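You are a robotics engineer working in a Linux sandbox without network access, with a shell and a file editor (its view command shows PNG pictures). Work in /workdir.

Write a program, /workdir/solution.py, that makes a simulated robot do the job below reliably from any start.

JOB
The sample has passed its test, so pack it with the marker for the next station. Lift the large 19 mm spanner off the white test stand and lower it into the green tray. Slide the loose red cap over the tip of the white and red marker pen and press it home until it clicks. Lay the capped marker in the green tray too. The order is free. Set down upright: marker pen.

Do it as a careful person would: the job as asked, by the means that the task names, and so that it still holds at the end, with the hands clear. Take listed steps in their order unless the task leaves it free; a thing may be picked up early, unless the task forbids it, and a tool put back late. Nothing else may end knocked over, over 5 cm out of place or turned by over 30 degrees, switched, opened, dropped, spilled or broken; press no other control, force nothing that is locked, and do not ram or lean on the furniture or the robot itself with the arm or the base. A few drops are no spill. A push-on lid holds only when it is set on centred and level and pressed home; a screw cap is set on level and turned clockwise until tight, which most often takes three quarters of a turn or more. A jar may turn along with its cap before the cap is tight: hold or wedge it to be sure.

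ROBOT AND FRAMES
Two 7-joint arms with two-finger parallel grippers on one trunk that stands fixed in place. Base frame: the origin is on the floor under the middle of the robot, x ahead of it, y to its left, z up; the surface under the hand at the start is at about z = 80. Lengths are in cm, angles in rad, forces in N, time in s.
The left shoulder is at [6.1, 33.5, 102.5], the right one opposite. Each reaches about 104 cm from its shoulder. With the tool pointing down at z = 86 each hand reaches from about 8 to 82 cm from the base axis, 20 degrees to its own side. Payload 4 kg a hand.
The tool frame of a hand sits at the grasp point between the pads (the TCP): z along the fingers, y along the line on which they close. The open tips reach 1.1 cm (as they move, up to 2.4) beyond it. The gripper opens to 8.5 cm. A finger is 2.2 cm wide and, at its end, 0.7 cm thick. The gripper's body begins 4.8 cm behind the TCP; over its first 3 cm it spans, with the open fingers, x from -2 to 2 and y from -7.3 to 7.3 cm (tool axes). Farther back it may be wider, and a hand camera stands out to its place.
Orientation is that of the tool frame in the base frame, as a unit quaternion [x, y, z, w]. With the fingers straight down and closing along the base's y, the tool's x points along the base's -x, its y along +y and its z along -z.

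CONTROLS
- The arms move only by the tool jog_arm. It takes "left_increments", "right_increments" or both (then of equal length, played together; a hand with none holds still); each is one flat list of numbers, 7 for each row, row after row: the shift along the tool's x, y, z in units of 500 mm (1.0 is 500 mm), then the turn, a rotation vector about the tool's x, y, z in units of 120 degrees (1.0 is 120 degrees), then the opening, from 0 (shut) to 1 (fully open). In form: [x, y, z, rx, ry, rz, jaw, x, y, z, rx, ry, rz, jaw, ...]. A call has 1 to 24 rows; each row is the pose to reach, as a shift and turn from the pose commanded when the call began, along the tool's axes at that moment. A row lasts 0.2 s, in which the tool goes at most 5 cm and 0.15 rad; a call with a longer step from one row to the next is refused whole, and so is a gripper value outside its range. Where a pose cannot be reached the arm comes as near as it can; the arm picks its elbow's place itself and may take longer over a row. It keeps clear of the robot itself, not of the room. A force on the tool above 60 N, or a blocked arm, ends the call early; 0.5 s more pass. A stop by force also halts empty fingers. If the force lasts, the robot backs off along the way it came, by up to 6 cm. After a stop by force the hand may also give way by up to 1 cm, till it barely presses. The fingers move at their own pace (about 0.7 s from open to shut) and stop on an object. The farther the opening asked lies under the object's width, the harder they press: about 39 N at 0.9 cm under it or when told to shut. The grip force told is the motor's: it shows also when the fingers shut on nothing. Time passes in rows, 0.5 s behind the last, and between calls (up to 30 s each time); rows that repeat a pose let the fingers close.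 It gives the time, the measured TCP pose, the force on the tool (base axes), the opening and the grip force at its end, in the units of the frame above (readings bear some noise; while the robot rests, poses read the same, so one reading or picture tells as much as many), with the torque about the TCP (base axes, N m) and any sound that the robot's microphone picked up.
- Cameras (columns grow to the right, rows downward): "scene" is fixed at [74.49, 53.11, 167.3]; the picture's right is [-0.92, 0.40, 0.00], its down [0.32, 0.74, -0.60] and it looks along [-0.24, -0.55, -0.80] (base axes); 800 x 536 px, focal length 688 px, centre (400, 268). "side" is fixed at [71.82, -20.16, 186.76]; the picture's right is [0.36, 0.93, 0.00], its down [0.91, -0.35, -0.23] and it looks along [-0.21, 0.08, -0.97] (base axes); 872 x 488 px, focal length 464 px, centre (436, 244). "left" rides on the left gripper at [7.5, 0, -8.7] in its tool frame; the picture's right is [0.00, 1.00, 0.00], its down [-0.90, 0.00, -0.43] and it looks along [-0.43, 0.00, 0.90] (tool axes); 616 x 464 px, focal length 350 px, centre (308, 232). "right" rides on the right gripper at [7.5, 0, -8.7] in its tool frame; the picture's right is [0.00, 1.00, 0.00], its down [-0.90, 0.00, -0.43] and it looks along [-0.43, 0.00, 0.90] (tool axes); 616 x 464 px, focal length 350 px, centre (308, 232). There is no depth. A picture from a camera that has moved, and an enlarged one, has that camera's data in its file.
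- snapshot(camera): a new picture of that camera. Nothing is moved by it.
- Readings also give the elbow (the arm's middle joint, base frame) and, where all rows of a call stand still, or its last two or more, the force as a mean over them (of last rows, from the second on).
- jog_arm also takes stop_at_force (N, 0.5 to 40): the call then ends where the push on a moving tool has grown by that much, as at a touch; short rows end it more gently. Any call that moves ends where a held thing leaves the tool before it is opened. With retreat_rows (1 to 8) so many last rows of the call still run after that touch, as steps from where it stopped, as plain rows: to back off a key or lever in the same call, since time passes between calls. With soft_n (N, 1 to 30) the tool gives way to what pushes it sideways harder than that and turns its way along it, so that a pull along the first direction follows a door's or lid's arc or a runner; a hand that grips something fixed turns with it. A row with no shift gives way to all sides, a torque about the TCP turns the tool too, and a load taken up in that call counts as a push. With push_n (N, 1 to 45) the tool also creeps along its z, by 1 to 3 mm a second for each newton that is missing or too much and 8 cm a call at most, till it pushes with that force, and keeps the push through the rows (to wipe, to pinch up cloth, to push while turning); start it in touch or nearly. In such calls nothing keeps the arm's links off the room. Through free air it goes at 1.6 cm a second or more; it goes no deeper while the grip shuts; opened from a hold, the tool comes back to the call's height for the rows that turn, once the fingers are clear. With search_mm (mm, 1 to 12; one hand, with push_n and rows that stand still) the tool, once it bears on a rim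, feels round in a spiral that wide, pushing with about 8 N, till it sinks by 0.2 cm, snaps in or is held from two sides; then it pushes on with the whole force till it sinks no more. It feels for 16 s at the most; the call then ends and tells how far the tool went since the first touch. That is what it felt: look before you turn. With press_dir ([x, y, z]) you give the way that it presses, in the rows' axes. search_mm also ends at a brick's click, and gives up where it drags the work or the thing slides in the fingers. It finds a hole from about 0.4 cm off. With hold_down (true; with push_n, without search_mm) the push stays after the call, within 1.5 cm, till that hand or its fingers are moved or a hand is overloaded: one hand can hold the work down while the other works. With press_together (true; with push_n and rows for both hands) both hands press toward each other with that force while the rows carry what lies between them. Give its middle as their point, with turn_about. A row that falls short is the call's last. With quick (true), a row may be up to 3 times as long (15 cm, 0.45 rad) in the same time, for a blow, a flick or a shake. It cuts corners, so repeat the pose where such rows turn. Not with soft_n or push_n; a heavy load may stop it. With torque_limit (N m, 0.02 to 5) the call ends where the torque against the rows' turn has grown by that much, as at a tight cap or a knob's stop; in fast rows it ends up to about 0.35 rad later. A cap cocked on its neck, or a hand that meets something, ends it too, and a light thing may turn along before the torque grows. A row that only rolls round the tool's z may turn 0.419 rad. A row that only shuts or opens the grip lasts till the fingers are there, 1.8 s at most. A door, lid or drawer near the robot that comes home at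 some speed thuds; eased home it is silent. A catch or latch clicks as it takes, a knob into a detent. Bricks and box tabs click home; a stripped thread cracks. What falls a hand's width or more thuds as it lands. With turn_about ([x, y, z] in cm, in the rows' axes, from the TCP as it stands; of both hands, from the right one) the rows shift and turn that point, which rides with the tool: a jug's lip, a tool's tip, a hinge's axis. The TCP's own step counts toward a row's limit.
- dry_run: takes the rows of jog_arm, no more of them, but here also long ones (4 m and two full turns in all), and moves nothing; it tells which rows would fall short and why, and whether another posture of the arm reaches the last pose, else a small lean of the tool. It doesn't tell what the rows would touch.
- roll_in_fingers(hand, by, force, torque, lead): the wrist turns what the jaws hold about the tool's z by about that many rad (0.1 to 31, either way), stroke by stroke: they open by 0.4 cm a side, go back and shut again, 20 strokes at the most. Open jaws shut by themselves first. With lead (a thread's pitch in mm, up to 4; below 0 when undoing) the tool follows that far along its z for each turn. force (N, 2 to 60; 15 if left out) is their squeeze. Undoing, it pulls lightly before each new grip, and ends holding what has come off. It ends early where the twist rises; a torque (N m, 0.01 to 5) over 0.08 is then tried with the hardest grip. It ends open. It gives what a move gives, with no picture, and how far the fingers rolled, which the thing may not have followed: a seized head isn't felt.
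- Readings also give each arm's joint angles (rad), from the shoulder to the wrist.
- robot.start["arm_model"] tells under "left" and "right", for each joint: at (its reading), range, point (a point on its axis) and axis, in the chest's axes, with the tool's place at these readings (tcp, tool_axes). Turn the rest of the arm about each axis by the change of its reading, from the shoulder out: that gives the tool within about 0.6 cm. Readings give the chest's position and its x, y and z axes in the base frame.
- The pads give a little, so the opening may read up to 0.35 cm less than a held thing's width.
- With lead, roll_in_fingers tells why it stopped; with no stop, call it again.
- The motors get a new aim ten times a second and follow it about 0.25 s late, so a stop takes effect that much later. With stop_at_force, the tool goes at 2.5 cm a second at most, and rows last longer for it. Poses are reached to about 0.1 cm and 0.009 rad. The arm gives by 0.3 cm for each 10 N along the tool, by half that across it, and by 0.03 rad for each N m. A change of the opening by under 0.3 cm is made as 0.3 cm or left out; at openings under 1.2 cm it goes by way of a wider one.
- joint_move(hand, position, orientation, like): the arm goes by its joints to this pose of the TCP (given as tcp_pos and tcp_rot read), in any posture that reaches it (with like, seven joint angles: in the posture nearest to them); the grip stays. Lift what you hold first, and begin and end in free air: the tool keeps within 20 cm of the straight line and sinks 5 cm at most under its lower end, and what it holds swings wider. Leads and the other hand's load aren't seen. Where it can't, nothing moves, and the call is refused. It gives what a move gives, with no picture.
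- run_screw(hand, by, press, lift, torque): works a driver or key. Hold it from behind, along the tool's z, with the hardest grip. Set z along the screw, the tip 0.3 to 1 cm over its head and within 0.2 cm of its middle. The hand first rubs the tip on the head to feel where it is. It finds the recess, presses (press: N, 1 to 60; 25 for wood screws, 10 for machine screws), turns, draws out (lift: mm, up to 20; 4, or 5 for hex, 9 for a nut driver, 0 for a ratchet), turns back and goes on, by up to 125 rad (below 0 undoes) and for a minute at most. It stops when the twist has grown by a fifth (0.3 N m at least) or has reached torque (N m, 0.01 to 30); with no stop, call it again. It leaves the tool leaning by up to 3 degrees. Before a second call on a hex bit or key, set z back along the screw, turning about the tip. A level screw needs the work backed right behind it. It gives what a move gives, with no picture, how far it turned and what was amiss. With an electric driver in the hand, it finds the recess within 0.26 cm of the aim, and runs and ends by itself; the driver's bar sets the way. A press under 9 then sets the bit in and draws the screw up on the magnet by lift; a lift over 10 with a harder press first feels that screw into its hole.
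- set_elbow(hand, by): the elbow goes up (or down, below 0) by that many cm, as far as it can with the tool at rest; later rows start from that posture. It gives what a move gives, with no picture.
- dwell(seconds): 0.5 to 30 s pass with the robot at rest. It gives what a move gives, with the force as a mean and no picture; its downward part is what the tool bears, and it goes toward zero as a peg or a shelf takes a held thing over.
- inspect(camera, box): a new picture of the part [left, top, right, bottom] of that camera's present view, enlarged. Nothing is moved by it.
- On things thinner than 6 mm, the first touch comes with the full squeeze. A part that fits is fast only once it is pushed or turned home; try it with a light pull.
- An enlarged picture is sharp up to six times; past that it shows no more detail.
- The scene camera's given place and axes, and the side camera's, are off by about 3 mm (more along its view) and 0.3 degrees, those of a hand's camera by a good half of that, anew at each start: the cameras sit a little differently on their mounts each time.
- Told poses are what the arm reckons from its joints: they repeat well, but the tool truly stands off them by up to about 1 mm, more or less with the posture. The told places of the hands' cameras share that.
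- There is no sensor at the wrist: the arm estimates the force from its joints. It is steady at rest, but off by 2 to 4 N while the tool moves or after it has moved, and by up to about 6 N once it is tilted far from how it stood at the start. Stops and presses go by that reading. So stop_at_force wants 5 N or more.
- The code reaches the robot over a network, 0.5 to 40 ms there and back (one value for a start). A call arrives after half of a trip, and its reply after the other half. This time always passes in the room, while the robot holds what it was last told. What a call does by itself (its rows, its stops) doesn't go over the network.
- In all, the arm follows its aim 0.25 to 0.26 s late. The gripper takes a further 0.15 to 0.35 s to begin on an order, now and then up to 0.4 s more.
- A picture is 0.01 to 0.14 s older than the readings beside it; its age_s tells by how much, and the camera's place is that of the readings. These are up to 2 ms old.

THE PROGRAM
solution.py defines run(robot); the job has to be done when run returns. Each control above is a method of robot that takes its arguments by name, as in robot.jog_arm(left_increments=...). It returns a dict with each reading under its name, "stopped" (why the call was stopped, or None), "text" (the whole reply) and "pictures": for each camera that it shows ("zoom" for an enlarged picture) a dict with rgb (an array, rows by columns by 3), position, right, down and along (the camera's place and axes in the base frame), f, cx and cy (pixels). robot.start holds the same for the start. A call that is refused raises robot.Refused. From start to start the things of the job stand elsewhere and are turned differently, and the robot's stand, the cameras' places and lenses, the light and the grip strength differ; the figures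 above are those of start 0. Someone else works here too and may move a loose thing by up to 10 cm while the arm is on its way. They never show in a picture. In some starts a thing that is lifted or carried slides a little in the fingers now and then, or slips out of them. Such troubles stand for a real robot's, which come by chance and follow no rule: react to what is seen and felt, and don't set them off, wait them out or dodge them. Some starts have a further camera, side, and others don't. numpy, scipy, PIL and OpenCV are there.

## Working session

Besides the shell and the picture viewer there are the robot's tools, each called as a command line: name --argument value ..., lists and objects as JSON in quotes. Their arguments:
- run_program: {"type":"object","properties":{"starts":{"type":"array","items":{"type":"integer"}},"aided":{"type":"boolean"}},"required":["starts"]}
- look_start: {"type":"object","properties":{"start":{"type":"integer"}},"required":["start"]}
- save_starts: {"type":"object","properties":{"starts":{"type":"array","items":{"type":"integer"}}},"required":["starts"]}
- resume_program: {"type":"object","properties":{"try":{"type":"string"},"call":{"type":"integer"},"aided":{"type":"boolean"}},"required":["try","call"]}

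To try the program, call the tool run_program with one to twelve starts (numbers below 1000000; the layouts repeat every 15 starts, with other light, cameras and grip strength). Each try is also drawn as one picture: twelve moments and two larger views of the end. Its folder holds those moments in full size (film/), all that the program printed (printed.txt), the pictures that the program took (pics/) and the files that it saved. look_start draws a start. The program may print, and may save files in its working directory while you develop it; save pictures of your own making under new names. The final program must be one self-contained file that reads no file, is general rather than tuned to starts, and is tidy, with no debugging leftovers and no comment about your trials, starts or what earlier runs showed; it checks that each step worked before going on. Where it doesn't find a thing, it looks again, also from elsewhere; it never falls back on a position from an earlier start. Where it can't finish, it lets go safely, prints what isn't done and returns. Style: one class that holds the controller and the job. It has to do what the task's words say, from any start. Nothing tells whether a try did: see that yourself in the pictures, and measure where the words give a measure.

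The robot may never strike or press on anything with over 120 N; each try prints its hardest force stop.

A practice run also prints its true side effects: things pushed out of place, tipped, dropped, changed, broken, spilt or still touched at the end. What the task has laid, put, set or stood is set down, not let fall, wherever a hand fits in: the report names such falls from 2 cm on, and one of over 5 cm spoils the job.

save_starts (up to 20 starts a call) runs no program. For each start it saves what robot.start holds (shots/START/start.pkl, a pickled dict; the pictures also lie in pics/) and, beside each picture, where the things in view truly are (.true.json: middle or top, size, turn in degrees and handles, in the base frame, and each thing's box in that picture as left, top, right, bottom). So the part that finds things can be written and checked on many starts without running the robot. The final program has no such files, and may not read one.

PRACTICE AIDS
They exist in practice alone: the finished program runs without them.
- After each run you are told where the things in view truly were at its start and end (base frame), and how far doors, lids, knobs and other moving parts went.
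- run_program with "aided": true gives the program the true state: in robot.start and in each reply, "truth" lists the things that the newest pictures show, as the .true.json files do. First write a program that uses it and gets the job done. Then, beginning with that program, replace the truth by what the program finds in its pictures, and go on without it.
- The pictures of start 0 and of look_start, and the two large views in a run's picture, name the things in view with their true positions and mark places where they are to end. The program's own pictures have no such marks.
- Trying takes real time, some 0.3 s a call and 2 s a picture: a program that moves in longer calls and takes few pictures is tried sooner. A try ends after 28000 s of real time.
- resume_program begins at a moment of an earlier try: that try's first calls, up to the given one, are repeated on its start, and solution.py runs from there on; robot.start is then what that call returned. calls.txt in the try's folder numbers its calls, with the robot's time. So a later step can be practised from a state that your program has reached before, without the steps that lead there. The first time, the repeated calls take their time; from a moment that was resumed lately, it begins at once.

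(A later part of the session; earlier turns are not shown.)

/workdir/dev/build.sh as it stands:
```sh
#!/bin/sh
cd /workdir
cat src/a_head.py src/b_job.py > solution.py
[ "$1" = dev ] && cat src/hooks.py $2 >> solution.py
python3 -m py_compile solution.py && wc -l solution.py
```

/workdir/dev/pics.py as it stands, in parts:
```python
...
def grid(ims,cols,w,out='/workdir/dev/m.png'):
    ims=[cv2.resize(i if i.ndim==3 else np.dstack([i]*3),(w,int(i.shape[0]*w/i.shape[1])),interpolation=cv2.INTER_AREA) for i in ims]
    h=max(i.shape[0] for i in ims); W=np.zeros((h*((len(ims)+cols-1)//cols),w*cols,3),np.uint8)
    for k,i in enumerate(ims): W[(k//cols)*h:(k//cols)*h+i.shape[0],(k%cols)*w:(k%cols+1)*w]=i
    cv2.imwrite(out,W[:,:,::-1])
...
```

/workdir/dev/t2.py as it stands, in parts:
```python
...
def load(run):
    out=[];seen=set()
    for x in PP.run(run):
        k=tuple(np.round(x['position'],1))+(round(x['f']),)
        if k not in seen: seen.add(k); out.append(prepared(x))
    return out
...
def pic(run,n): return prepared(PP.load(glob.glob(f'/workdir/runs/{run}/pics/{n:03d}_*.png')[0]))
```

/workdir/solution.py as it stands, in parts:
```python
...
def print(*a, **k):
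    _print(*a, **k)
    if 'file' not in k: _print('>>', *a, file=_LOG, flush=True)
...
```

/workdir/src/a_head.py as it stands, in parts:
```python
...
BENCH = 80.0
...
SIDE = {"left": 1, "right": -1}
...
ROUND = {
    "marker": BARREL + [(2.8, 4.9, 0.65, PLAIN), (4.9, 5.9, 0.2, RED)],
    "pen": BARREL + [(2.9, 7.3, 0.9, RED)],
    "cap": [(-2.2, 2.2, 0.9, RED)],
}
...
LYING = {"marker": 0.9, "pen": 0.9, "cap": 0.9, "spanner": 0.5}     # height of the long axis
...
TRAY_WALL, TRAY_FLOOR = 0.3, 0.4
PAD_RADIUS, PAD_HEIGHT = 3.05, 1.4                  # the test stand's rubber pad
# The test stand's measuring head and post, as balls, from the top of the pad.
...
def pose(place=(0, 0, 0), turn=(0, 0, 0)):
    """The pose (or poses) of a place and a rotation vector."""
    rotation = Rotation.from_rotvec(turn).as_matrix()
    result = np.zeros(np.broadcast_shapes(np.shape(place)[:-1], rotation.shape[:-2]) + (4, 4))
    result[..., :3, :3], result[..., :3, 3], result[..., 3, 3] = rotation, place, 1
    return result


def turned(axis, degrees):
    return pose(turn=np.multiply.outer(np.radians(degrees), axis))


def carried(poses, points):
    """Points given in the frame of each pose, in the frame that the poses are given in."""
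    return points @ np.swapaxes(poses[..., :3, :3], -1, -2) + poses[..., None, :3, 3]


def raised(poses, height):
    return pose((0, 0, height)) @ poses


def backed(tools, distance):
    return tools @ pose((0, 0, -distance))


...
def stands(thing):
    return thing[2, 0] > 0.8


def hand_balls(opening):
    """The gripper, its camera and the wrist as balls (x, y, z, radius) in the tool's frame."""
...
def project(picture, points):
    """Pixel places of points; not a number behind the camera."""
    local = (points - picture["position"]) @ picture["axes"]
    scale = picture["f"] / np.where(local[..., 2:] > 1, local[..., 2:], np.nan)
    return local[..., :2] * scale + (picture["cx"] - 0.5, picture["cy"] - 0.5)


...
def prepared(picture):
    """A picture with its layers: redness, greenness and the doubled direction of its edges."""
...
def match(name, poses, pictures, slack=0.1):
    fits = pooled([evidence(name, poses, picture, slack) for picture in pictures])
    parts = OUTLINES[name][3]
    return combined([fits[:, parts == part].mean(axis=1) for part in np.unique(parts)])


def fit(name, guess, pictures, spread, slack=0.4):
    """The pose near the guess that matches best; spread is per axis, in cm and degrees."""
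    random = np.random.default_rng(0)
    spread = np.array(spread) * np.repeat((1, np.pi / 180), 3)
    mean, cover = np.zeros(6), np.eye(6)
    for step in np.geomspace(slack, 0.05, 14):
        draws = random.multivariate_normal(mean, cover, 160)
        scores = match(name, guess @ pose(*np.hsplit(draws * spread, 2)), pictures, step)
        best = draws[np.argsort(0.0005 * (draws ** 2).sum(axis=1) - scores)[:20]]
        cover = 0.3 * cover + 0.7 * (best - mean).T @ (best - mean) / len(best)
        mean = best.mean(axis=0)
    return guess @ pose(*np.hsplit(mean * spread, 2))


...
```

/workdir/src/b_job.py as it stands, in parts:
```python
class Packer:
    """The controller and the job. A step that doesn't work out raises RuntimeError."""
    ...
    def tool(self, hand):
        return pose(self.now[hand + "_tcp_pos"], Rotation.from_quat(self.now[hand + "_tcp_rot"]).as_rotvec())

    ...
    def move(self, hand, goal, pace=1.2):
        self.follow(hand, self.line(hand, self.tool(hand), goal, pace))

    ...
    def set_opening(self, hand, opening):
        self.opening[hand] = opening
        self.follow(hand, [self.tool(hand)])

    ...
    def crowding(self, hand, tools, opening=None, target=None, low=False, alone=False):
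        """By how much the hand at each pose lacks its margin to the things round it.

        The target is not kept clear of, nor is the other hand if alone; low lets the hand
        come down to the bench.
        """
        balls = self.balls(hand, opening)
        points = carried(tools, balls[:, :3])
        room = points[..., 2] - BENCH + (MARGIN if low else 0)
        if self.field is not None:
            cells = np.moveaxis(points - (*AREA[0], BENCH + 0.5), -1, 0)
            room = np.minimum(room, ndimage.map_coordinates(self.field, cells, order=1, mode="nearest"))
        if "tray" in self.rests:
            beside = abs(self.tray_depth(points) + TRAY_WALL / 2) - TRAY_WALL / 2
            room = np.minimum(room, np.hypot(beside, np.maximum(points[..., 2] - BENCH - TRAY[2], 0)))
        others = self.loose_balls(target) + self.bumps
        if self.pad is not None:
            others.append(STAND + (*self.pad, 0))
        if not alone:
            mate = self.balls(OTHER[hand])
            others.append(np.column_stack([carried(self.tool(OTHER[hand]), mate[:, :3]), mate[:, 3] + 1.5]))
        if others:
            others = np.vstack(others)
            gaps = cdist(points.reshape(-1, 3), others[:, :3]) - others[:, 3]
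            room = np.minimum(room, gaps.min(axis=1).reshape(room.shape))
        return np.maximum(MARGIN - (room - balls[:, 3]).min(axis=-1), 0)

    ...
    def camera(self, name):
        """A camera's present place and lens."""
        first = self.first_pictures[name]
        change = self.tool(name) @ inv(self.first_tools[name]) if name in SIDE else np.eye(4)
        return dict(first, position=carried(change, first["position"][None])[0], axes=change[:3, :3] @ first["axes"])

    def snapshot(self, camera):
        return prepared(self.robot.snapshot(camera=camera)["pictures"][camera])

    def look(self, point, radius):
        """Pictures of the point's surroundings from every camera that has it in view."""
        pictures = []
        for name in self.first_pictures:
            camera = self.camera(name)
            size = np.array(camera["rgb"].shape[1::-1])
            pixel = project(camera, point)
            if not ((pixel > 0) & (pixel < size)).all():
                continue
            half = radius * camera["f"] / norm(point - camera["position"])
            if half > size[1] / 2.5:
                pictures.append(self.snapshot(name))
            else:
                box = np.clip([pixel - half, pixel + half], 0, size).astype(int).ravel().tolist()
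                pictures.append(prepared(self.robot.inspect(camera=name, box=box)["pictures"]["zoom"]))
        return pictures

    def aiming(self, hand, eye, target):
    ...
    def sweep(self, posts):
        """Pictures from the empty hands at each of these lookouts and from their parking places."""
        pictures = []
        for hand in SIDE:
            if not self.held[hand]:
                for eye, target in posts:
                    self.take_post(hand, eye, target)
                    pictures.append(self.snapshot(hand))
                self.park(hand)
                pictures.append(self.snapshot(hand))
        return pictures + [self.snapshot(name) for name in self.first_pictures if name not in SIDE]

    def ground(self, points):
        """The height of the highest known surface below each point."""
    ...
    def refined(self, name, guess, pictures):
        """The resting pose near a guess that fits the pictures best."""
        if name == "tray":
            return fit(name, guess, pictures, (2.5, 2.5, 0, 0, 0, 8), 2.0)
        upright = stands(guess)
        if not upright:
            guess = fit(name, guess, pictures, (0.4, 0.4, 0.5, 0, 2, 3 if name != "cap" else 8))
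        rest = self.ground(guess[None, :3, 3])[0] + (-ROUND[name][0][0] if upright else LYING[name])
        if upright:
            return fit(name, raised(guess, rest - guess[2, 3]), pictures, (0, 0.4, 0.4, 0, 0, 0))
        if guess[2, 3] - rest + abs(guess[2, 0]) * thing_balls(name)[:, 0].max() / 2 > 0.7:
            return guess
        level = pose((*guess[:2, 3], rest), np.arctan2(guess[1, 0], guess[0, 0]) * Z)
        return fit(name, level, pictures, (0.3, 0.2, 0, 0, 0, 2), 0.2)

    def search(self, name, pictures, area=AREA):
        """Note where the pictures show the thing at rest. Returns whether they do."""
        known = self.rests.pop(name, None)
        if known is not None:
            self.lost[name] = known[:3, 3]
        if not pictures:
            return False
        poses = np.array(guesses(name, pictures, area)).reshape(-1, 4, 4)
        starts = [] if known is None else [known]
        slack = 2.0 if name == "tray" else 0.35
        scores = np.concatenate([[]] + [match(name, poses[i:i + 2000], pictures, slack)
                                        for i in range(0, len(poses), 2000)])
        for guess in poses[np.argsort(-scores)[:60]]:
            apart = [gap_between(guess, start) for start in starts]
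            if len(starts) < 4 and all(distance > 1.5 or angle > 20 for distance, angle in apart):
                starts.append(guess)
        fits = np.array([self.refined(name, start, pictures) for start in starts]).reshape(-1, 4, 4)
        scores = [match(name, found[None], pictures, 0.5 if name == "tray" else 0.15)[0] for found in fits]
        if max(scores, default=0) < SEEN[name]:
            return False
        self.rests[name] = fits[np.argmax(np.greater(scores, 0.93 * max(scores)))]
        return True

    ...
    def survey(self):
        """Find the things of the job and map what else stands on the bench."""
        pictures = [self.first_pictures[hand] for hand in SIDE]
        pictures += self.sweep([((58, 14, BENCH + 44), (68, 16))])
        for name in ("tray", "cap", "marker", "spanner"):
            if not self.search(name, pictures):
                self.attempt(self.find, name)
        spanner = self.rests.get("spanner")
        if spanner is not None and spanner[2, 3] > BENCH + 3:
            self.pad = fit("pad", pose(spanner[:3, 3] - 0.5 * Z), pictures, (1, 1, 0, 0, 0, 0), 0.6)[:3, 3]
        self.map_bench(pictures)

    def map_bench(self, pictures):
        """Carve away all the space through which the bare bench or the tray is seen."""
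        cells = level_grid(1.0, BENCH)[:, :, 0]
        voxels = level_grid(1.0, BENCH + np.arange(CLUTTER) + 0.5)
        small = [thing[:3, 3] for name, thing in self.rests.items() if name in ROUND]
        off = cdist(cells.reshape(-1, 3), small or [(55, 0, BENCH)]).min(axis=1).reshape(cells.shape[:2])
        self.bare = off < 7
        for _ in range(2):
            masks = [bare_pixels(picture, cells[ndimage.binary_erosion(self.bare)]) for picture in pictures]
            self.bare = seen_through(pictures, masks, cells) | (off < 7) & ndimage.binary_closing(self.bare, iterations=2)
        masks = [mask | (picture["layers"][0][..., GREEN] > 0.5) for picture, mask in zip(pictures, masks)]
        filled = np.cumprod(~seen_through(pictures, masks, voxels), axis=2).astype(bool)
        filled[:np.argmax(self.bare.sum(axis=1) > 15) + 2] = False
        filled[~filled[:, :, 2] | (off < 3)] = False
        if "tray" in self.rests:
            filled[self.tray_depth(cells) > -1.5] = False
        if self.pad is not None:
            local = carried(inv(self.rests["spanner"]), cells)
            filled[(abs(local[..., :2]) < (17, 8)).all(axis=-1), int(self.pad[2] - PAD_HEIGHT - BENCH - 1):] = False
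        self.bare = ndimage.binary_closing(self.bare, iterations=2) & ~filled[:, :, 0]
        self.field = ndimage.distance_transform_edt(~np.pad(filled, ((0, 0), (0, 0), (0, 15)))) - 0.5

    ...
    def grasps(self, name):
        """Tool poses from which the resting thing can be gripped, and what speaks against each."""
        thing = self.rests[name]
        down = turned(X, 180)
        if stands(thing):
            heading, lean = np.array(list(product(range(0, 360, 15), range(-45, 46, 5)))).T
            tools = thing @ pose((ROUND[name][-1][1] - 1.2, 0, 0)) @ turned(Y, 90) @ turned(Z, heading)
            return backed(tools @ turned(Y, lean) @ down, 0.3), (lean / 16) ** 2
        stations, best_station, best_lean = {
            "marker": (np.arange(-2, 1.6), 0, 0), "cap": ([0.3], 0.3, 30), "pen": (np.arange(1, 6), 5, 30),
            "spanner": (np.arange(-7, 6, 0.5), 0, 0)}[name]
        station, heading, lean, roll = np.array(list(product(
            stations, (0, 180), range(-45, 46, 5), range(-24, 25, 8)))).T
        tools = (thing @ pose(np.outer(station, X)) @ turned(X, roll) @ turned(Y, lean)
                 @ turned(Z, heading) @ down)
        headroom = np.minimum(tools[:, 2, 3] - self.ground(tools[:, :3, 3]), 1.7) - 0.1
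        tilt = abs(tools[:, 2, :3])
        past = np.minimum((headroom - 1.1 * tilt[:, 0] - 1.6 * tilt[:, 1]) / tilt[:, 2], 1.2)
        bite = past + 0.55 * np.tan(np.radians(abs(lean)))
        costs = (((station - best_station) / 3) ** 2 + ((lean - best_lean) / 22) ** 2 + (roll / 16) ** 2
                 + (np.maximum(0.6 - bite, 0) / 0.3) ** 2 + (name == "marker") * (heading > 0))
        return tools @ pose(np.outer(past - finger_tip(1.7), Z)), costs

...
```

```bash
cd /workdir; python3 - <<'E'
import re
a=open('src/a_head.py').read(); b=open('src/b_job.py').read()
def sub(s,old,new):
    assert s.count(old)==1,(s.count(old),old); return s.replace(old,new)
a=sub(a,"PAD_RADIUS, PAD_HEIGHT = 3.05, 1.4                  # the test stand's rubber pad",
"PLATE_TOP, PAD_TOP, PAD_RADIUS = 83.8, 85.15, 3.05  # the test stand's plate and its rubber pad")
a=sub(a,'''def fit(name, guess, pictures, spread, slack=0.4):
    """The pose near the guess that matches best; spread is per axis, in cm and degrees."""''',
'''def fit(name, guess, pictures, spread, slack=0.4):
    """The pose near the guess that matches best; spread is per axis, in cm and degrees."""''')
a=sub(a,"draws = random.multivariate_normal(mean, cover, 160)","draws = np.clip(random.multivariate_normal(mean, cover, 160), -4, 4)")
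# hand cameras only
b=sub(b,'''        for name in self.first_pictures:
            camera = self.camera(name)''','''        for name in SIDE:
            camera = self.camera(name)''')
b=sub(b,'''from every camera that has it in view."""''','''from each hand's camera that has it in view."""''')
b=sub(b,'''        return pictures + [self.snapshot(name) for name in self.first_pictures if name not in SIDE]
''','''        return pictures
''')
b=sub(b,'''        self.map_bench(pictures)
''','''        self.map_bench(pictures + [self.snapshot(name) for name in self.first_pictures if name not in SIDE])
''')
b=sub(b,'''        change = self.tool(name) @ inv(self.first_tools[name]) if name in SIDE else np.eye(4)
''','''        change = self.tool(name) @ inv(self.first_tools[name])
''')
b=sub(b,'''        if self.pad is not None:
            off = norm((points - self.pad)[..., :2], axis=-1)
            for radius, top in ((12, self.pad[2] - PAD_HEIGHT), (PAD_RADIUS + 1.3, self.pad[2])):
                level[(off < radius) & (points[..., 2] > top - 0.3)] = top
        return level
''','''        off = 0 if self.pad is None else norm((points - self.pad)[..., :2], axis=-1)
        for radius, top in ((12, PLATE_TOP), (PAD_RADIUS + 1.3, PAD_TOP)):
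            level[(off < radius) & (points[..., 2] > top - 0.3)] = top
        return level
''')
old=b[b.index("        upright = stands(guess)\n"):b.index("    def search(self")]
b=sub(b,old,'''        if stands(guess):
            height = self.ground(guess[None, :3, 3] * (1, 1, 0))[0] - ROUND[name][0][0]
            return fit(name, raised(guess, height - guess[2, 3]), pictures, (0, 0.4, 0.4, 0, 0, 0))
        free = fit(name, guess, pictures, (0.4, 0.4, 0.5, 0, 2, 8 if name == "cap" else 3))
        height = self.ground(free[None, :3, 3])[0] + LYING[name]
        level = pose((*free[:2, 3], height), np.arctan2(free[1, 0], free[0, 0]) * Z)
        level = fit(name, level, pictures, (0.4, 0.3, 0, 0, 0, 2), 0.3)
        scores = match(name, np.array([level, free]), pictures)
        propped = free[2, 3] > height + 0.3 and scores[1] > 1.25 * scores[0]
        return free if propped else level

''')
b=sub(b,'''fit("pad", pose(spanner[:3, 3] - 0.5 * Z), pictures''','''fit("pad", pose((*spanner[:2, 3], PAD_TOP)), pictures''')
b=sub(b,"int(self.pad[2] - PAD_HEIGHT - BENCH - 1)","int(PLATE_TOP - BENCH - 1)")
b=sub(b,"pose((ROUND[name][-1][1] - 1.2, 0, 0)) @ turned(Y, 90)","pose((ROUND[name][-1][1] - 1.3, 0, 0)) @ turned(Y, 90)")
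b=sub(b,"return backed(tools @ turned(Y, lean) @ down, 0.3), (lean / 16) ** 2","return backed(tools @ turned(Y, lean) @ down, 1.1), ((lean - 15) / 16) ** 2")
open('src/a_head.py','w').write(a); open('src/b_job.py','w').write(b)
E
cat > src/x_cap.py <<'E'
class _Stop(Exception): pass
_n=[0]
_sj=Packer.sight_joint
def _sj2(self):
    _sj(self); _n[0]+=1
    if _n[0]>=3: raise _Stop()
Packer.sight_joint=_sj2
E
dev/build.sh dev src/x_cap.py
```

```text
1124 solution.py
```

run_program --starts '[0]' --aided true

```text
start 0: the program ran to its end; ended at 166 s after 103 calls; force stops 0; side effects: none; picture: runs/011_start0/film.png
truly, at the start (base frame, cm): spanner middle [78.2, -27.9, 85.6], turned -82.0 degrees; pass tray top [56.3, 21.8, 80.4], turned 8.0 degrees; marker pen middle [61.9, -6.9, 80.9], turned -90.0 degrees; bottle cap middle [65.2, -33.0, 88.8], turned -123.0 degrees; bottle cap middle [64.7, -38.0, 88.8], turned -98.0 degrees; marker cap middle [55.9, -17.0, 82.2], turned -90.0 degrees; nickel electrolyte bottle middle [65.2, -33.0, 84.7], turned -123.0 degrees; chrome electrolyte bottle middle [64.7, -38.0, 84.7], turned -98.0 degrees; pass tray middle [56.3, 21.8, 83.0], turned 8.0 degrees; water beaker middle [64.0, -43.4, 83.1], turned -138.0 degrees; test cell middle [81.3, -30.4, 97.1], slid to -0.2 (shut -0.2, open 0.4); balance knob middle [72.4, -8.3, 86.5], turned to 0.0 degrees (shut -120.0, open 120.0); stop key middle [73.7, 5.0, 87.9], slid to -0.0 (shut 0.0, open 0.2); waste beaker middle [63.5, -49.6, 83.1], turned -140.0 degrees; rubber pad middle [77.5, -28.8, 84.5], turned -90.0 degrees; list key middle [73.5, 1.3, 87.9], slid to -0.0 (shut 0.0, open 0.2)
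truly, at the end (base frame, cm): spanner middle [56.0, 21.6, 80.9], turned -7.0 degrees; pass tray top [56.1, 21.1, 80.4], turned 10.0 degrees; marker pen middle [45.1, 25.5, 86.3], turned 17.0 degrees; marker cap middle [45.0, 25.6, 91.4], turned -139.0 degrees; bottle cap middle [64.7, -38.0, 88.8], turned -98.0 degrees; bottle cap middle [65.2, -33.0, 88.8], turned -123.0 degrees; chrome electrolyte bottle middle [64.7, -38.0, 84.7], turned -98.0 degrees; water beaker middle [64.0, -43.4, 83.1], turned -138.0 degrees; nickel electrolyte bottle middle [65.2, -33.0, 84.7], turned -123.0 degrees; waste beaker middle [63.5, -49.6, 83.1], turned -140.0 degrees; pass tray middle [56.1, 21.1, 83.0], turned 10.0 degrees; anvil middle [57.8, -80.0, 112.9], slid to -0.0 (shut -3.0, open 3.5); test cell middle [81.3, -30.4, 97.1], slid to -0.2 (shut -0.2, open 0.4); handwheel middle [57.4, -80.0, 100.9], turned to -0.0 degrees (shut -1350.0, open 1560.0)
truly, parts that move: test cell slides from -2 (shut) to 4 (open) mm: -2 at the start, -2 to -2 on the way, -2 at the end; balance knob turns from -120 (shut) to 120 (open) degrees: 0 at the start, 0 to 0 on the way, 0 at the end; stop key slides from 0 (shut) to 2 (open) mm: -0 at the start, -0 to -0 on the way, -0 at the end; list key slides from 0 (shut) to 2 (open) mm: -0 at the start, -0 to -0 on the way, -0 at the end; save key slides from 0 (shut) to 2 (open) mm: -0 at the start, -0 to -0 on the way, -0 at the end; start key slides from 0 (shut) to 2 (open) mm: -0 at the start, -0 to -0 on the way, -0 at the end; mode key slides from 0 (shut) to 2 (open) mm: -0 at the start, -0 to -0 on the way, -0 at the end; left tilt foot turns from 0 (shut) to 95 (open) degrees: -0 at the start, -0 to -0 on the way, -0 at the end
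Setback: the right arm fell short.
Setback: the left arm fell short.
Done.
calls 103 pictures 29 time 165.8
```

```bash
cd /workdir; cut -c1-230 runs/011_start0/log.txt
```

```text
#10 17s search tray (56.50 21.79 80.00 h7.3 e0.0) [0.39, 0.39, 0.39, 0.39] n6 true ([56.3, 21.8, 83.0], 8.0, 0, 10) cpu 1.8
#10 17s search cap (55.93 -16.97 82.20 h0.0 e90.0) [0.27, 0.27, 0.27, 0.27, 0.22, 0.24, 0.45, 0.27, 0.27, 0.22] n6 true ([55.9, -17.0, 82.2], -90.0, 0, 10) cpu 1.2
#10 17s search marker (61.98 -6.72 80.90 h0.2 e0.0) [0.27, 0.27, 0.15, 0.16, 0.14, 0.15, 0.1, 0.11, 0.27, 0.15, 0.14, 0.1] n6 true ([61.9, -6.9, 80.9], -90.0, 90, 10) cpu 4.4
#10 17s search spanner (78.27 -27.81 85.65 h-82.3 e0.0) [0.25, 0.27, 0.13, 0.13, 0.12, 0.15, 0.13, 0.16, 0.25, 0.13, 0.12, 0.13] n6 true ([78.2, -27.9, 85.6], -82.0, 0, 10) cpu 11.8
#12 17s survey pad [ 76.33705633 -28.99950168  85.15      ] cpu 20.3
#13 17s best_grasp left cap tool (56.02 -16.61 84.13 h75.0 e-20.0) z [-0.09 -0.33 -0.94] in thing [ 1.93  0.36 -0.1 ] crowd 0.00 cpu 0.1
#16 41s search cap (55.92 -16.95 82.20 h0.0 e90.0) [0.28, 0.37, 0.28, 0.39, 0.28, 0.39, 0.62, 0.43, 0.44, 0.44] n2 true ([55.9, -17.0, 82.2], -90.0, 0, 16) cpu 0.4
   #18 jog left ['stop_at_force'] [56.0, -16.6, 84.12] F [-0.2, 1.3, 1.2] w 4.03 
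#21 49s pick left cap True grip (0.30 0.00 1.90 h180.0 e-70.3) w 2.03 cpu 0.7
#24 54s best_grasp right marker tool (61.84 -6.72 82.53 h0.2 e5.0) z [ 0.09  0.   -1.  ] in thing [-0.14  0.    1.63] crowd 0.07 cpu 0.1
#27 58s search marker (61.88 -6.77 80.90 h0.0 e0.0) [0.27, 0.27, 0.13, 0.15, 0.27, 0.27, 0.27, 0.11, 0.14, 0.27] n2 true ([61.9, -6.9, 80.9], -90.0, 90, 27) cpu 0.9
   #29 jog right ['stop_at_force'] [61.7, -6.75, 82.47] F [0.1, 0.2, 0.2] w 4.0 
#32 67s pick right marker True grip (-0.05 0.00 1.66 h0.0 e5.2) w 1.77 cpu 1.2
#32 67s meeting (55.00 2.00 88.00 h120.0 e45.0) right z [-0.38  0.66 -0.64] left z [ 0.04 -0.75 -0.67] cpu 0.2
#36 76s look_in_hand left True grip (0.08 0.00 2.09 h-180.0 e-68.4) at (50.25 9.80 97.10 h122.8 e44.9) [0.43, 0.43, 0.43] true ([50.2, 10.0, 97.1], -139.0, 45, 36) cpu 0.2
#37 76s look_in_hand right True grip (-0.10 0.00 1.57 h0.0 e5.4) at (55.04 1.87 87.95 h119.6 e44.7) [0.35, 0.35, 0.15] true ([54.9, 2.0, 88.0], 23.0, 45, 37) cpu 0.3
#40 77s sight_joint [ 9.59 -0.03  0.02] cpu 0.3
   #41 jog left ['stop_at_force'] [53.22, 6.47, 92.78] F [-1.9, 4.4, 4.1] w 2.03 
   #42 jog left ['push_n', 'press_dir'] [53.6, 5.95, 92.18] F [-7.1, 10.1, 10.6] w 2.03 heard: snap
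>> Setback: the right arm fell short.
#51 93s look_in_hand left True grip (1.94 0.00 6.74 h180.0 e-69.5) at (45.97 26.71 94.84 h30.3 e88.8) [0.39, 0.39, 0.39] true ([45.9, 26.6, 94.8], 14.0, 2, 51) cpu 0.3
#51 93s search tray (56.11 21.99 80.00 h7.7 e0.0) [0.32, 0.32, 0.32, 0.32] n2 true ([56.3, 21.8, 83.0], 8.0, 0, 51) cpu 0.6
   #54 jog left ['stop_at_force'] [46.16, 27.0, 94.26] F [-0.2, 0.1, 2.5] w 2.03 
   #55 jog left ['stop_at_force'] [46.18, 27.02, 93.33] F [0.4, 0.3, 0.1] w 2.03 stopped in row 11 (left hand): the force on the tool changed by as much as was asked; the commanded pose now lies on the row's line, as far along as 
#57 104s put left tray=True True spanner(78.27 -27.81 85.65 h-82.3 e0.0) tray(56.11 21.99 80.00 h7.7 e0.0) pen(45.66 26.82 86.30 h-157.3 e90.0) cpu 1.2
#58 108s best_grasp left spanner None cpu 0.1
#58 108s pick left spanner False  cpu 0.1
#60 111s best_grasp right spanner tool (77.38 -24.03 86.94 h93.5 e-14.4) z [ 0.3  -0.22 -0.93] in thing [-3.86 -0.37  1.29] crowd 0.06 cpu 0.1
#63 116s search spanner (78.11 -27.71 85.65 h-82.2 e0.0) [0.23, 0.23, 0.14, 0.13, 0.11, 0.12, 0.09, 0.13, 0.24, 0.14, 0.12, 0.12] n2 true ([78.2, -27.9, 85.6], -82.0, 0, 63) cpu 2.3
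   #65 jog right ['stop_at_force'] [77.23, -23.96, 87.0] F [0.0, 1.2, 1.0] w 4.03 
#68 126s pick right spanner True grip (-3.35 0.00 2.36 h180.0 e14.8) w 1.65 cpu 2.5
#75 135s look_in_hand right True grip (-3.84 0.00 2.80 h-180.0 e14.1) at (56.42 22.07 89.18 h-10.2 e0.8) [0.28, 0.28, 0.28] true ([56.1, 22.1, 89.4], -10.0, 0, 75) cpu 0.3
#75 135s search tray NOT SEEN [0.2, 0.2, 0.12, 0.11] n2 true ([56.3, 21.8, 83.0], 8.0, 0, 75) cpu 0.6
#79 137s search tray NOT SEEN [0.1, 0.1, 0.1, 0.1] n2 true ([56.3, 21.8, 83.0], 8.0, 0, 79) cpu 0.8
   #80 jog left [] [56.97, 18.88, 112.64] F [-1.3, -0.1, -0.1] w 8.53 left hand out of reach, approached as far as the arm can: row 6 (row 6: the arm would meet the other arm; short by 0.4 cm and 0.017 rad)
>> Setback: the left arm fell short.
#84 141s search tray (56.47 21.88 80.00 h7.2 e0.0) [0.22, 0.15, 0.12, 0.13] n2 true ([56.3, 21.8, 83.0], 8.0, 0, 84) cpu 0.8
#90 144s look_in_hand right True grip (-3.42 0.00 2.58 h180.0 e13.9) at (55.82 21.98 89.46 h-8.8 e0.1) [0.27, 0.27, 0.27] true ([55.9, 22.0, 89.6], -8.0, 1, 90) cpu 0.3
#90 144s search tray (56.36 21.99 80.00 h7.3 e0.0) [0.23, 0.23, 0.14, 0.17] n2 true ([56.3, 21.8, 83.0], 8.0, 0, 90) cpu 0.5
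   #93 jog right ['stop_at_force'] [52.14, 22.12, 83.53] F [-1.0, 0.1, -1.6] w 1.65 
   #94 jog right ['stop_at_force'] [52.2, 22.18, 83.22] F [0.4, -0.2, 1.3] w 1.65 stopped in row 6 (right hand): the force on the tool changed by as much as was asked; the commanded pose now lies on the row's line, as far along as
#96 153s put right tray=True True pen(45.66 26.82 86.30 h-157.3 e90.0) tray(56.36 21.99 80.00 h7.3 e0.0) spanner(56.17 22.02 80.90 h-8.7 e0.0) cpu 2.1
#102 160s search tray (56.28 21.15 80.00 h9.6 e0.0) [0.33, 0.33, 0.33, 0.33] n2 true ([56.1, 21.1, 83.0], 10.0, 0, 102) cpu 0.6
#102 160s search pen (45.18 25.60 86.30 h-157.3 e90.0) [0.14, 0.15, 0.14, 0.15, 0.3, 0.3, 0.14, 0.14] n2 true ([45.1, 25.5, 86.3], 17.0, 0, 102) cpu 0.7
#102 160s search spanner (56.27 21.71 80.90 h-8.4 e0.0) [0.29, 0.33, 0.29, 0.33, 0.19, 0.21, 0.29, 0.23, 0.31, 0.31, 0.2, 0.31] n2 true ([56.0, 21.6, 80.9], -7.0, 0, 102) cpu 2.2
>> Done.
>> calls 103 pictures 29 time 165.8
```

View /workdir/runs/011_start0/film.png

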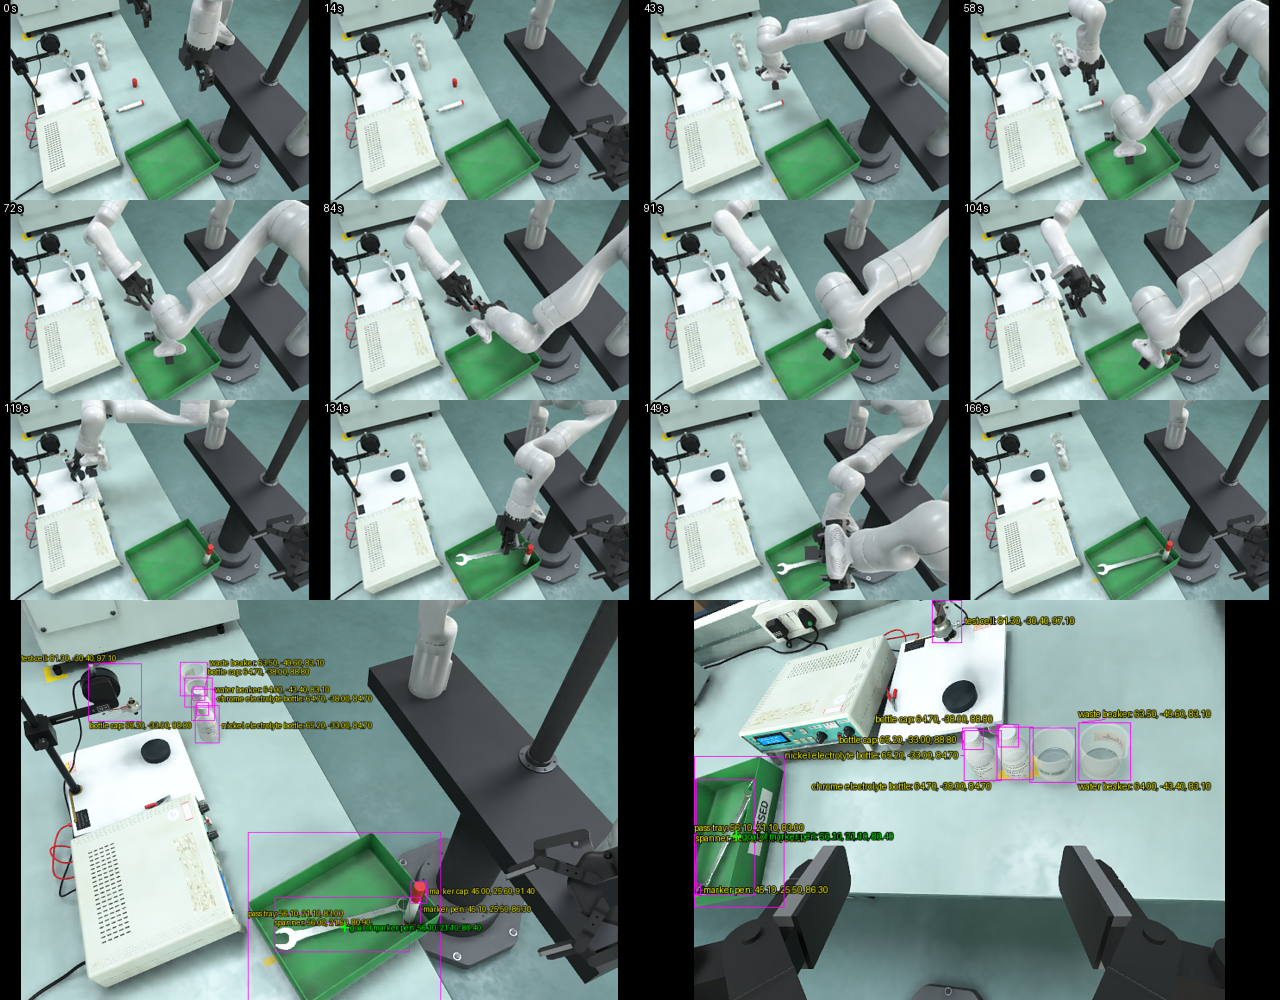

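```bash
cd /workdir; ls runs/011_start0/pics | grep png | tr '\n' ' '; sed -n 40,50p runs/011_start0/calls.txt; cat dev/pics.py | head -40
```

```text
000_left.png 000_right.png 000_scene.png 000_side.png 004_left.png 006_left.png 010_right.png 012_right.png 013_scene.png 014_side.png 017_left.png 018_zoom.png 031_left.png 032_right.png 043_left.png 044_right.png 047_left.png 048_right.png 059_left.png 060_right.png 061_left.png 075_zoom.png 076_right.png 090_left.png 091_right.png 094_zoom.png 095_right.png 100_zoom.png 101_right.png 106_left.png 107_right.png 120_zoom.png 121_zoom.png 40 77.3 s snapshot
41 82.0 s jog_arm
42 84.5 s jog_arm
43 85.6 s jog_arm
44 87.3 s jog_arm
45 87.3 s dry_run
46 90.9 s jog_arm
47 91.0 s dry_run
48 93.3 s jog_arm
49 93.3 s snapshot
50 93.3 s snapshot
import json,glob,numpy as np,cv2,os
def load(f):
    j=json.load(open(f[:-4]+'.json')); p={k:(np.array(v) if isinstance(v,list) else v) for k,v in j.items()}
    p['rgb']=cv2.imread(f)[:,:,::-1].copy(); p['file']=f; p['name']=os.path.basename(f)[4:-4]; return p
def run(d): return [load(f) for f in sorted(glob.glob(f'/workdir/runs/{d}/pics/*.png'))]
def grid(ims,cols,w,out='/workdir/dev/m.png'):
    ims=[cv2.resize(i if i.ndim==3 else np.dstack([i]*3),(w,int(i.shape[0]*w/i.shape[1])),interpolation=cv2.INTER_AREA) for i in ims]
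    h=max(i.shape[0] for i in ims); W=np.zeros((h*((len(ims)+cols-1)//cols),w*cols,3),np.uint8)
    for k,i in enumerate(ims): W[(k//cols)*h:(k//cols)*h+i.shape[0],(k%cols)*w:(k%cols+1)*w]=i
    cv2.imwrite(out,W[:,:,::-1])
def proj(p,P):
    d=np.asarray(P,float)-p['position']; z=d@p['along']
    return np.stack([p['cx']+p['f']*(d@p['right'])/z,p['cy']+p['f']*(d@p['down'])/z],-1)
def rect(p,o,a,b,ra,rb,k):
    A,B=np.meshgrid(np.arange(ra[0],ra[1],1/k),np.arange(rb[0],rb[1],1/k))
    uv=proj(p,o+A[...,None]*a+B[...,None]*b).astype(np.float32)-.5
    im=cv2.remap(p['rgb'],uv[...,0],uv[...,1],cv2.INTER_CUBIC)
    for x in range(int(np.ceil(ra[0])),int(ra[1])+1):
        for y in range(int(np.ceil(rb[0])),int(rb[1])+1):
            cv2.circle(im,(int((x-ra[0])*k),int((y-rb[0])*k)),2 if x%5 or y%5 else 4,(255,0,0),-1)
    return im
```

```bash
cd /workdir/dev; python3 - <<'E'
from t2 import *
r='011_start0'
ims=[pic(r,n)['rgb'] for n in (17,43,44,47,48,59)]
PP.grid(ims,3,616)
E
```

```text
(no output)
```

View /workdir/dev/m.png

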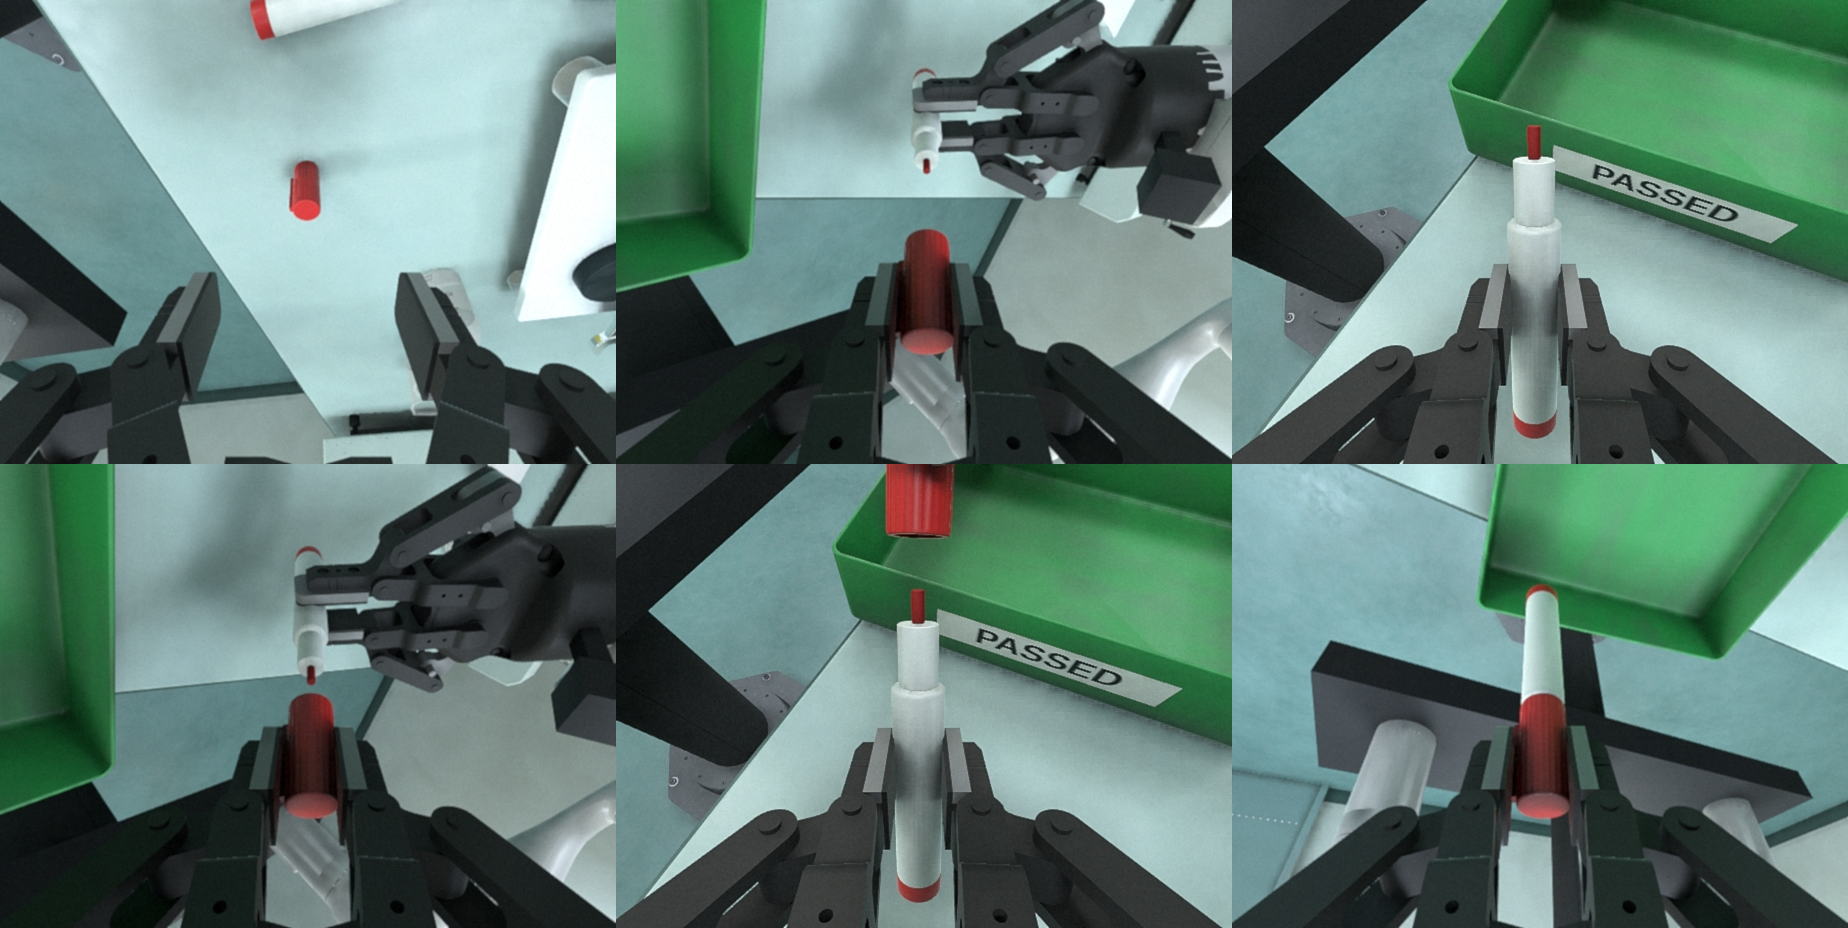

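```bash
cd /workdir; cat > /tmp/probe.py <<'E'
import pickle
def run(robot):
    P=Packer.__new__(Packer); P.robot=robot; P.now=robot.start; P.opening={'left':8.5,'right':0}; P.held={'left':None,'right':None}; P.clicked=False
    P.shoulder={'left':np.array([6,33.5,102.5]),'right':np.array([6,-33.5,102.5])}
    def tr(tag):
        r=robot.snapshot(camera='left'); r2=robot.snapshot(camera='scene')
        print(tag,P.now['right_tcp_pos'],P.now['right_contact_force'],[(t['name'][:7],t['centre'],t.get('yaw'),t.get('tilt')) for t in r['truth'] if t['name'] in('spanner','pass tray') and 'centre' in t])
    tr('start')
    pickle.dump({k:v for k,v in P.now.items() if k!='pictures'},open('now.pkl','wb'))
    for c in ('scene','side','left','right'): robot.snapshot(camera=c)
    P.move('right',raised(P.tool('right'),-0.3)); tr('down')
    P.move('right',raised(P.tool('right'),-0.3)); tr('down')
    P.set_opening('right',4.0); tr('open')
    P.move('right',backed(P.tool('right'),6)); tr('back')
E
cat src/a_head.py src/b_job.py /tmp/probe.py > solution.py
```

```text
(no output)
```

resume_program --try "runs/011_start0" --call 93 --aided true

```text
start 0: the program ran to its end; ended at 154 s after 18 calls; force stops 0; side effects: none; picture: runs/012_start0/film.png
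truly, at the start (base frame, cm): spanner middle [78.2, -27.9, 85.6], turned -82.0 degrees; pass tray top [56.3, 21.8, 80.4], turned 8.0 degrees; marker pen middle [61.9, -6.9, 80.9], turned -90.0 degrees; bottle cap middle [65.2, -33.0, 88.8], turned -123.0 degrees; bottle cap middle [64.7, -38.0, 88.8], turned -98.0 degrees; marker cap middle [55.9, -17.0, 82.2], turned -90.0 degrees; nickel electrolyte bottle middle [65.2, -33.0, 84.7], turned -123.0 degrees; chrome electrolyte bottle middle [64.7, -38.0, 84.7], turned -98.0 degrees; pass tray middle [56.3, 21.8, 83.0], turned 8.0 degrees; water beaker middle [64.0, -43.4, 83.1], turned -138.0 degrees; test cell middle [81.3, -30.4, 97.1], slid to -0.2 (shut -0.2, open 0.4); balance knob middle [72.4, -8.3, 86.5], turned to 0.0 degrees (shut -120.0, open 120.0); stop key middle [73.7, 5.0, 87.9], slid to -0.0 (shut 0.0, open 0.2); waste beaker middle [63.5, -49.6, 83.1], turned -140.0 degrees; rubber pad middle [77.5, -28.8, 84.5], turned -90.0 degrees; list key middle [73.5, 1.3, 87.9], slid to -0.0 (shut 0.0, open 0.2)
truly, at the end (base frame, cm): spanner middle [56.0, 21.4, 80.9], turned -7.0 degrees; pass tray top [56.1, 20.9, 80.4], turned 10.0 degrees; marker pen middle [45.1, 25.4, 86.3], turned 17.0 degrees; marker cap middle [45.0, 25.5, 91.4], turned -139.0 degrees; pass tray middle [56.1, 20.9, 83.0], turned 10.0 degrees; left tilt foot middle [73.4, 15.5, 81.9], turned to -0.0 degrees (shut 0.0, open 95.0); save key middle [73.4, 5.0, 85.7], slid to -0.0 (shut 0.0, open 0.2); stop key middle [73.7, 5.0, 87.9], slid to -0.0 (shut 0.0, open 0.2); start key middle [73.3, 3.1, 85.7], slid to -0.0 (shut 0.0, open 0.2); mode key middle [73.3, 1.3, 85.7], slid to -0.0 (shut 0.0, open 0.2); list key middle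 [73.5, 1.3, 87.9], slid to -0.0 (shut 0.0, open 0.2); end point knob middle [72.5, -1.9, 86.3], turned to 0.0 degrees (shut -60.0, open 60.0); balance knob middle [72.4, -8.3, 86.5], turned to 0.0 degrees (shut -120.0, open 120.0); right tilt foot middle [72.7, -9.3, 81.9], turned to -0.0 degrees (shut 0.0, open 95.0); thickness meter middle [85.2, 2.8, 84.9], turned -92.0 degrees; pipette plunger middle [76.0, 55.8, 81.5], slid to -0.0 (shut 0.0, open 1.5)
truly, parts that move: test cell slides from -2 (shut) to 4 (open) mm: -2 at the start, -2 to -2 on the way, -2 at the end; balance knob turns from -120 (shut) to 120 (open) degrees: 0 at the start, 0 to 0 on the way, 0 at the end; stop key slides from 0 (shut) to 2 (open) mm: -0 at the start, -0 to -0 on the way, -0 at the end; list key slides from 0 (shut) to 2 (open) mm: -0 at the start, -0 to -0 on the way, -0 at the end; save key slides from 0 (shut) to 2 (open) mm: -0 at the start, -0 to -0 on the way, -0 at the end; start key slides from 0 (shut) to 2 (open) mm: -0 at the start, -0 to -0 on the way, -0 at the end; mode key slides from 0 (shut) to 2 (open) mm: -0 at the start, -0 to -0 on the way, -0 at the end; left tilt foot turns from 0 (shut) to 95 (open) degrees: -0 at the start, -0 to -0 on the way, -0 at the end
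start [52.13, 22.13, 83.55] [-1.0, 0.1, -1.6] [('spanner', [56.2, 22.0, 82.0], -8.0, 1), ('pass tr', [56.3, 21.8, 83.0], 8.0, 0)]
down [52.15, 22.15, 83.24] [0.9, -0.3, -0.7] [('spanner', [56.2, 22.0, 81.8], -8.0, 1), ('pass tr', [56.3, 21.8, 83.0], 8.0, 0)]
down [52.17, 22.14, 83.19] [0.5, -0.2, 2.7] [('spanner', [56.2, 22.0, 81.7], -8.0, 1), ('pass tr', [56.3, 21.8, 83.0], 8.0, 0)]
open [52.19, 22.17, 83.41] [-0.8, 0.4, 3.5] [('spanner', [56.0, 21.4, 80.9], -7.0, 0), ('pass tr', [56.1, 20.9, 83.0], 10.0, 0)]
back [50.46, 20.74, 88.55] [0.3, 0.8, 0.1] [('spanner', [56.0, 21.4, 80.9], -7.0, 0), ('pass tr', [56.1, 20.9, 83.0], 10.0, 0)]
```

```bash
cd /workdir/dev; ls ../runs/012_start0/pics | grep png | tr '\n' ' '; python3 - <<'E'
from t2 import *
import pickle,glob
now=pickle.load(open('/workdir/runs/012_start0/now.pkl','rb'))
T=pose(now['right_tcp_pos'],Rotation.from_quat(now['right_tcp_rot']).as_rotvec()); print(np.round(T,2))
B=hand_balls(1.65); P=carried(T,B[:,:3])
ims=[]
for f in sorted(glob.glob('/workdir/runs/012_start0/pics/*.png'))[6:10]:
    x=prepared(PP.load(f)); k=2; im=cv2.resize(x['rgb'],None,fx=k,fy=k,interpolation=cv2.INTER_CUBIC)
    if 'right' not in f:
      for p,r in zip(P,B[:,3]):
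        u=project(x,p); d=(p-x['position'])@x['axes'][:,2]
        if np.isfinite(u).all(): cv2.circle(im,tuple(int(v*k) for v in u),int(k*r*x['f']/d),(255,255,0),1)
      c=project(x,T[:3,3]+4*Z)*k
      im=cv2.getRectSubPix(im,(800,600) if 'left' in f else (500,375),tuple(map(float,c)))
    ims.append(im); print(f)
PP.grid(ims,2,800)
E
```

```text
114_left.png 115_scene.png 116_scene.png 117_side.png 118_left.png 119_right.png 121_left.png 122_scene.png 124_left.png 125_scene.png 127_left.png 128_scene.png 130_left.png 131_scene.png [[-0.95  0.15  0.28 52.13]
 [ 0.22  0.95  0.23 22.13]
 [-0.23  0.28 -0.93 83.55]
 [ 0.    0.    0.    1.  ]]
/workdir/runs/012_start0/pics/121_left.png
/workdir/runs/012_start0/pics/122_scene.png
/workdir/runs/012_start0/pics/124_left.png
/workdir/runs/012_start0/pics/125_scene.png
```

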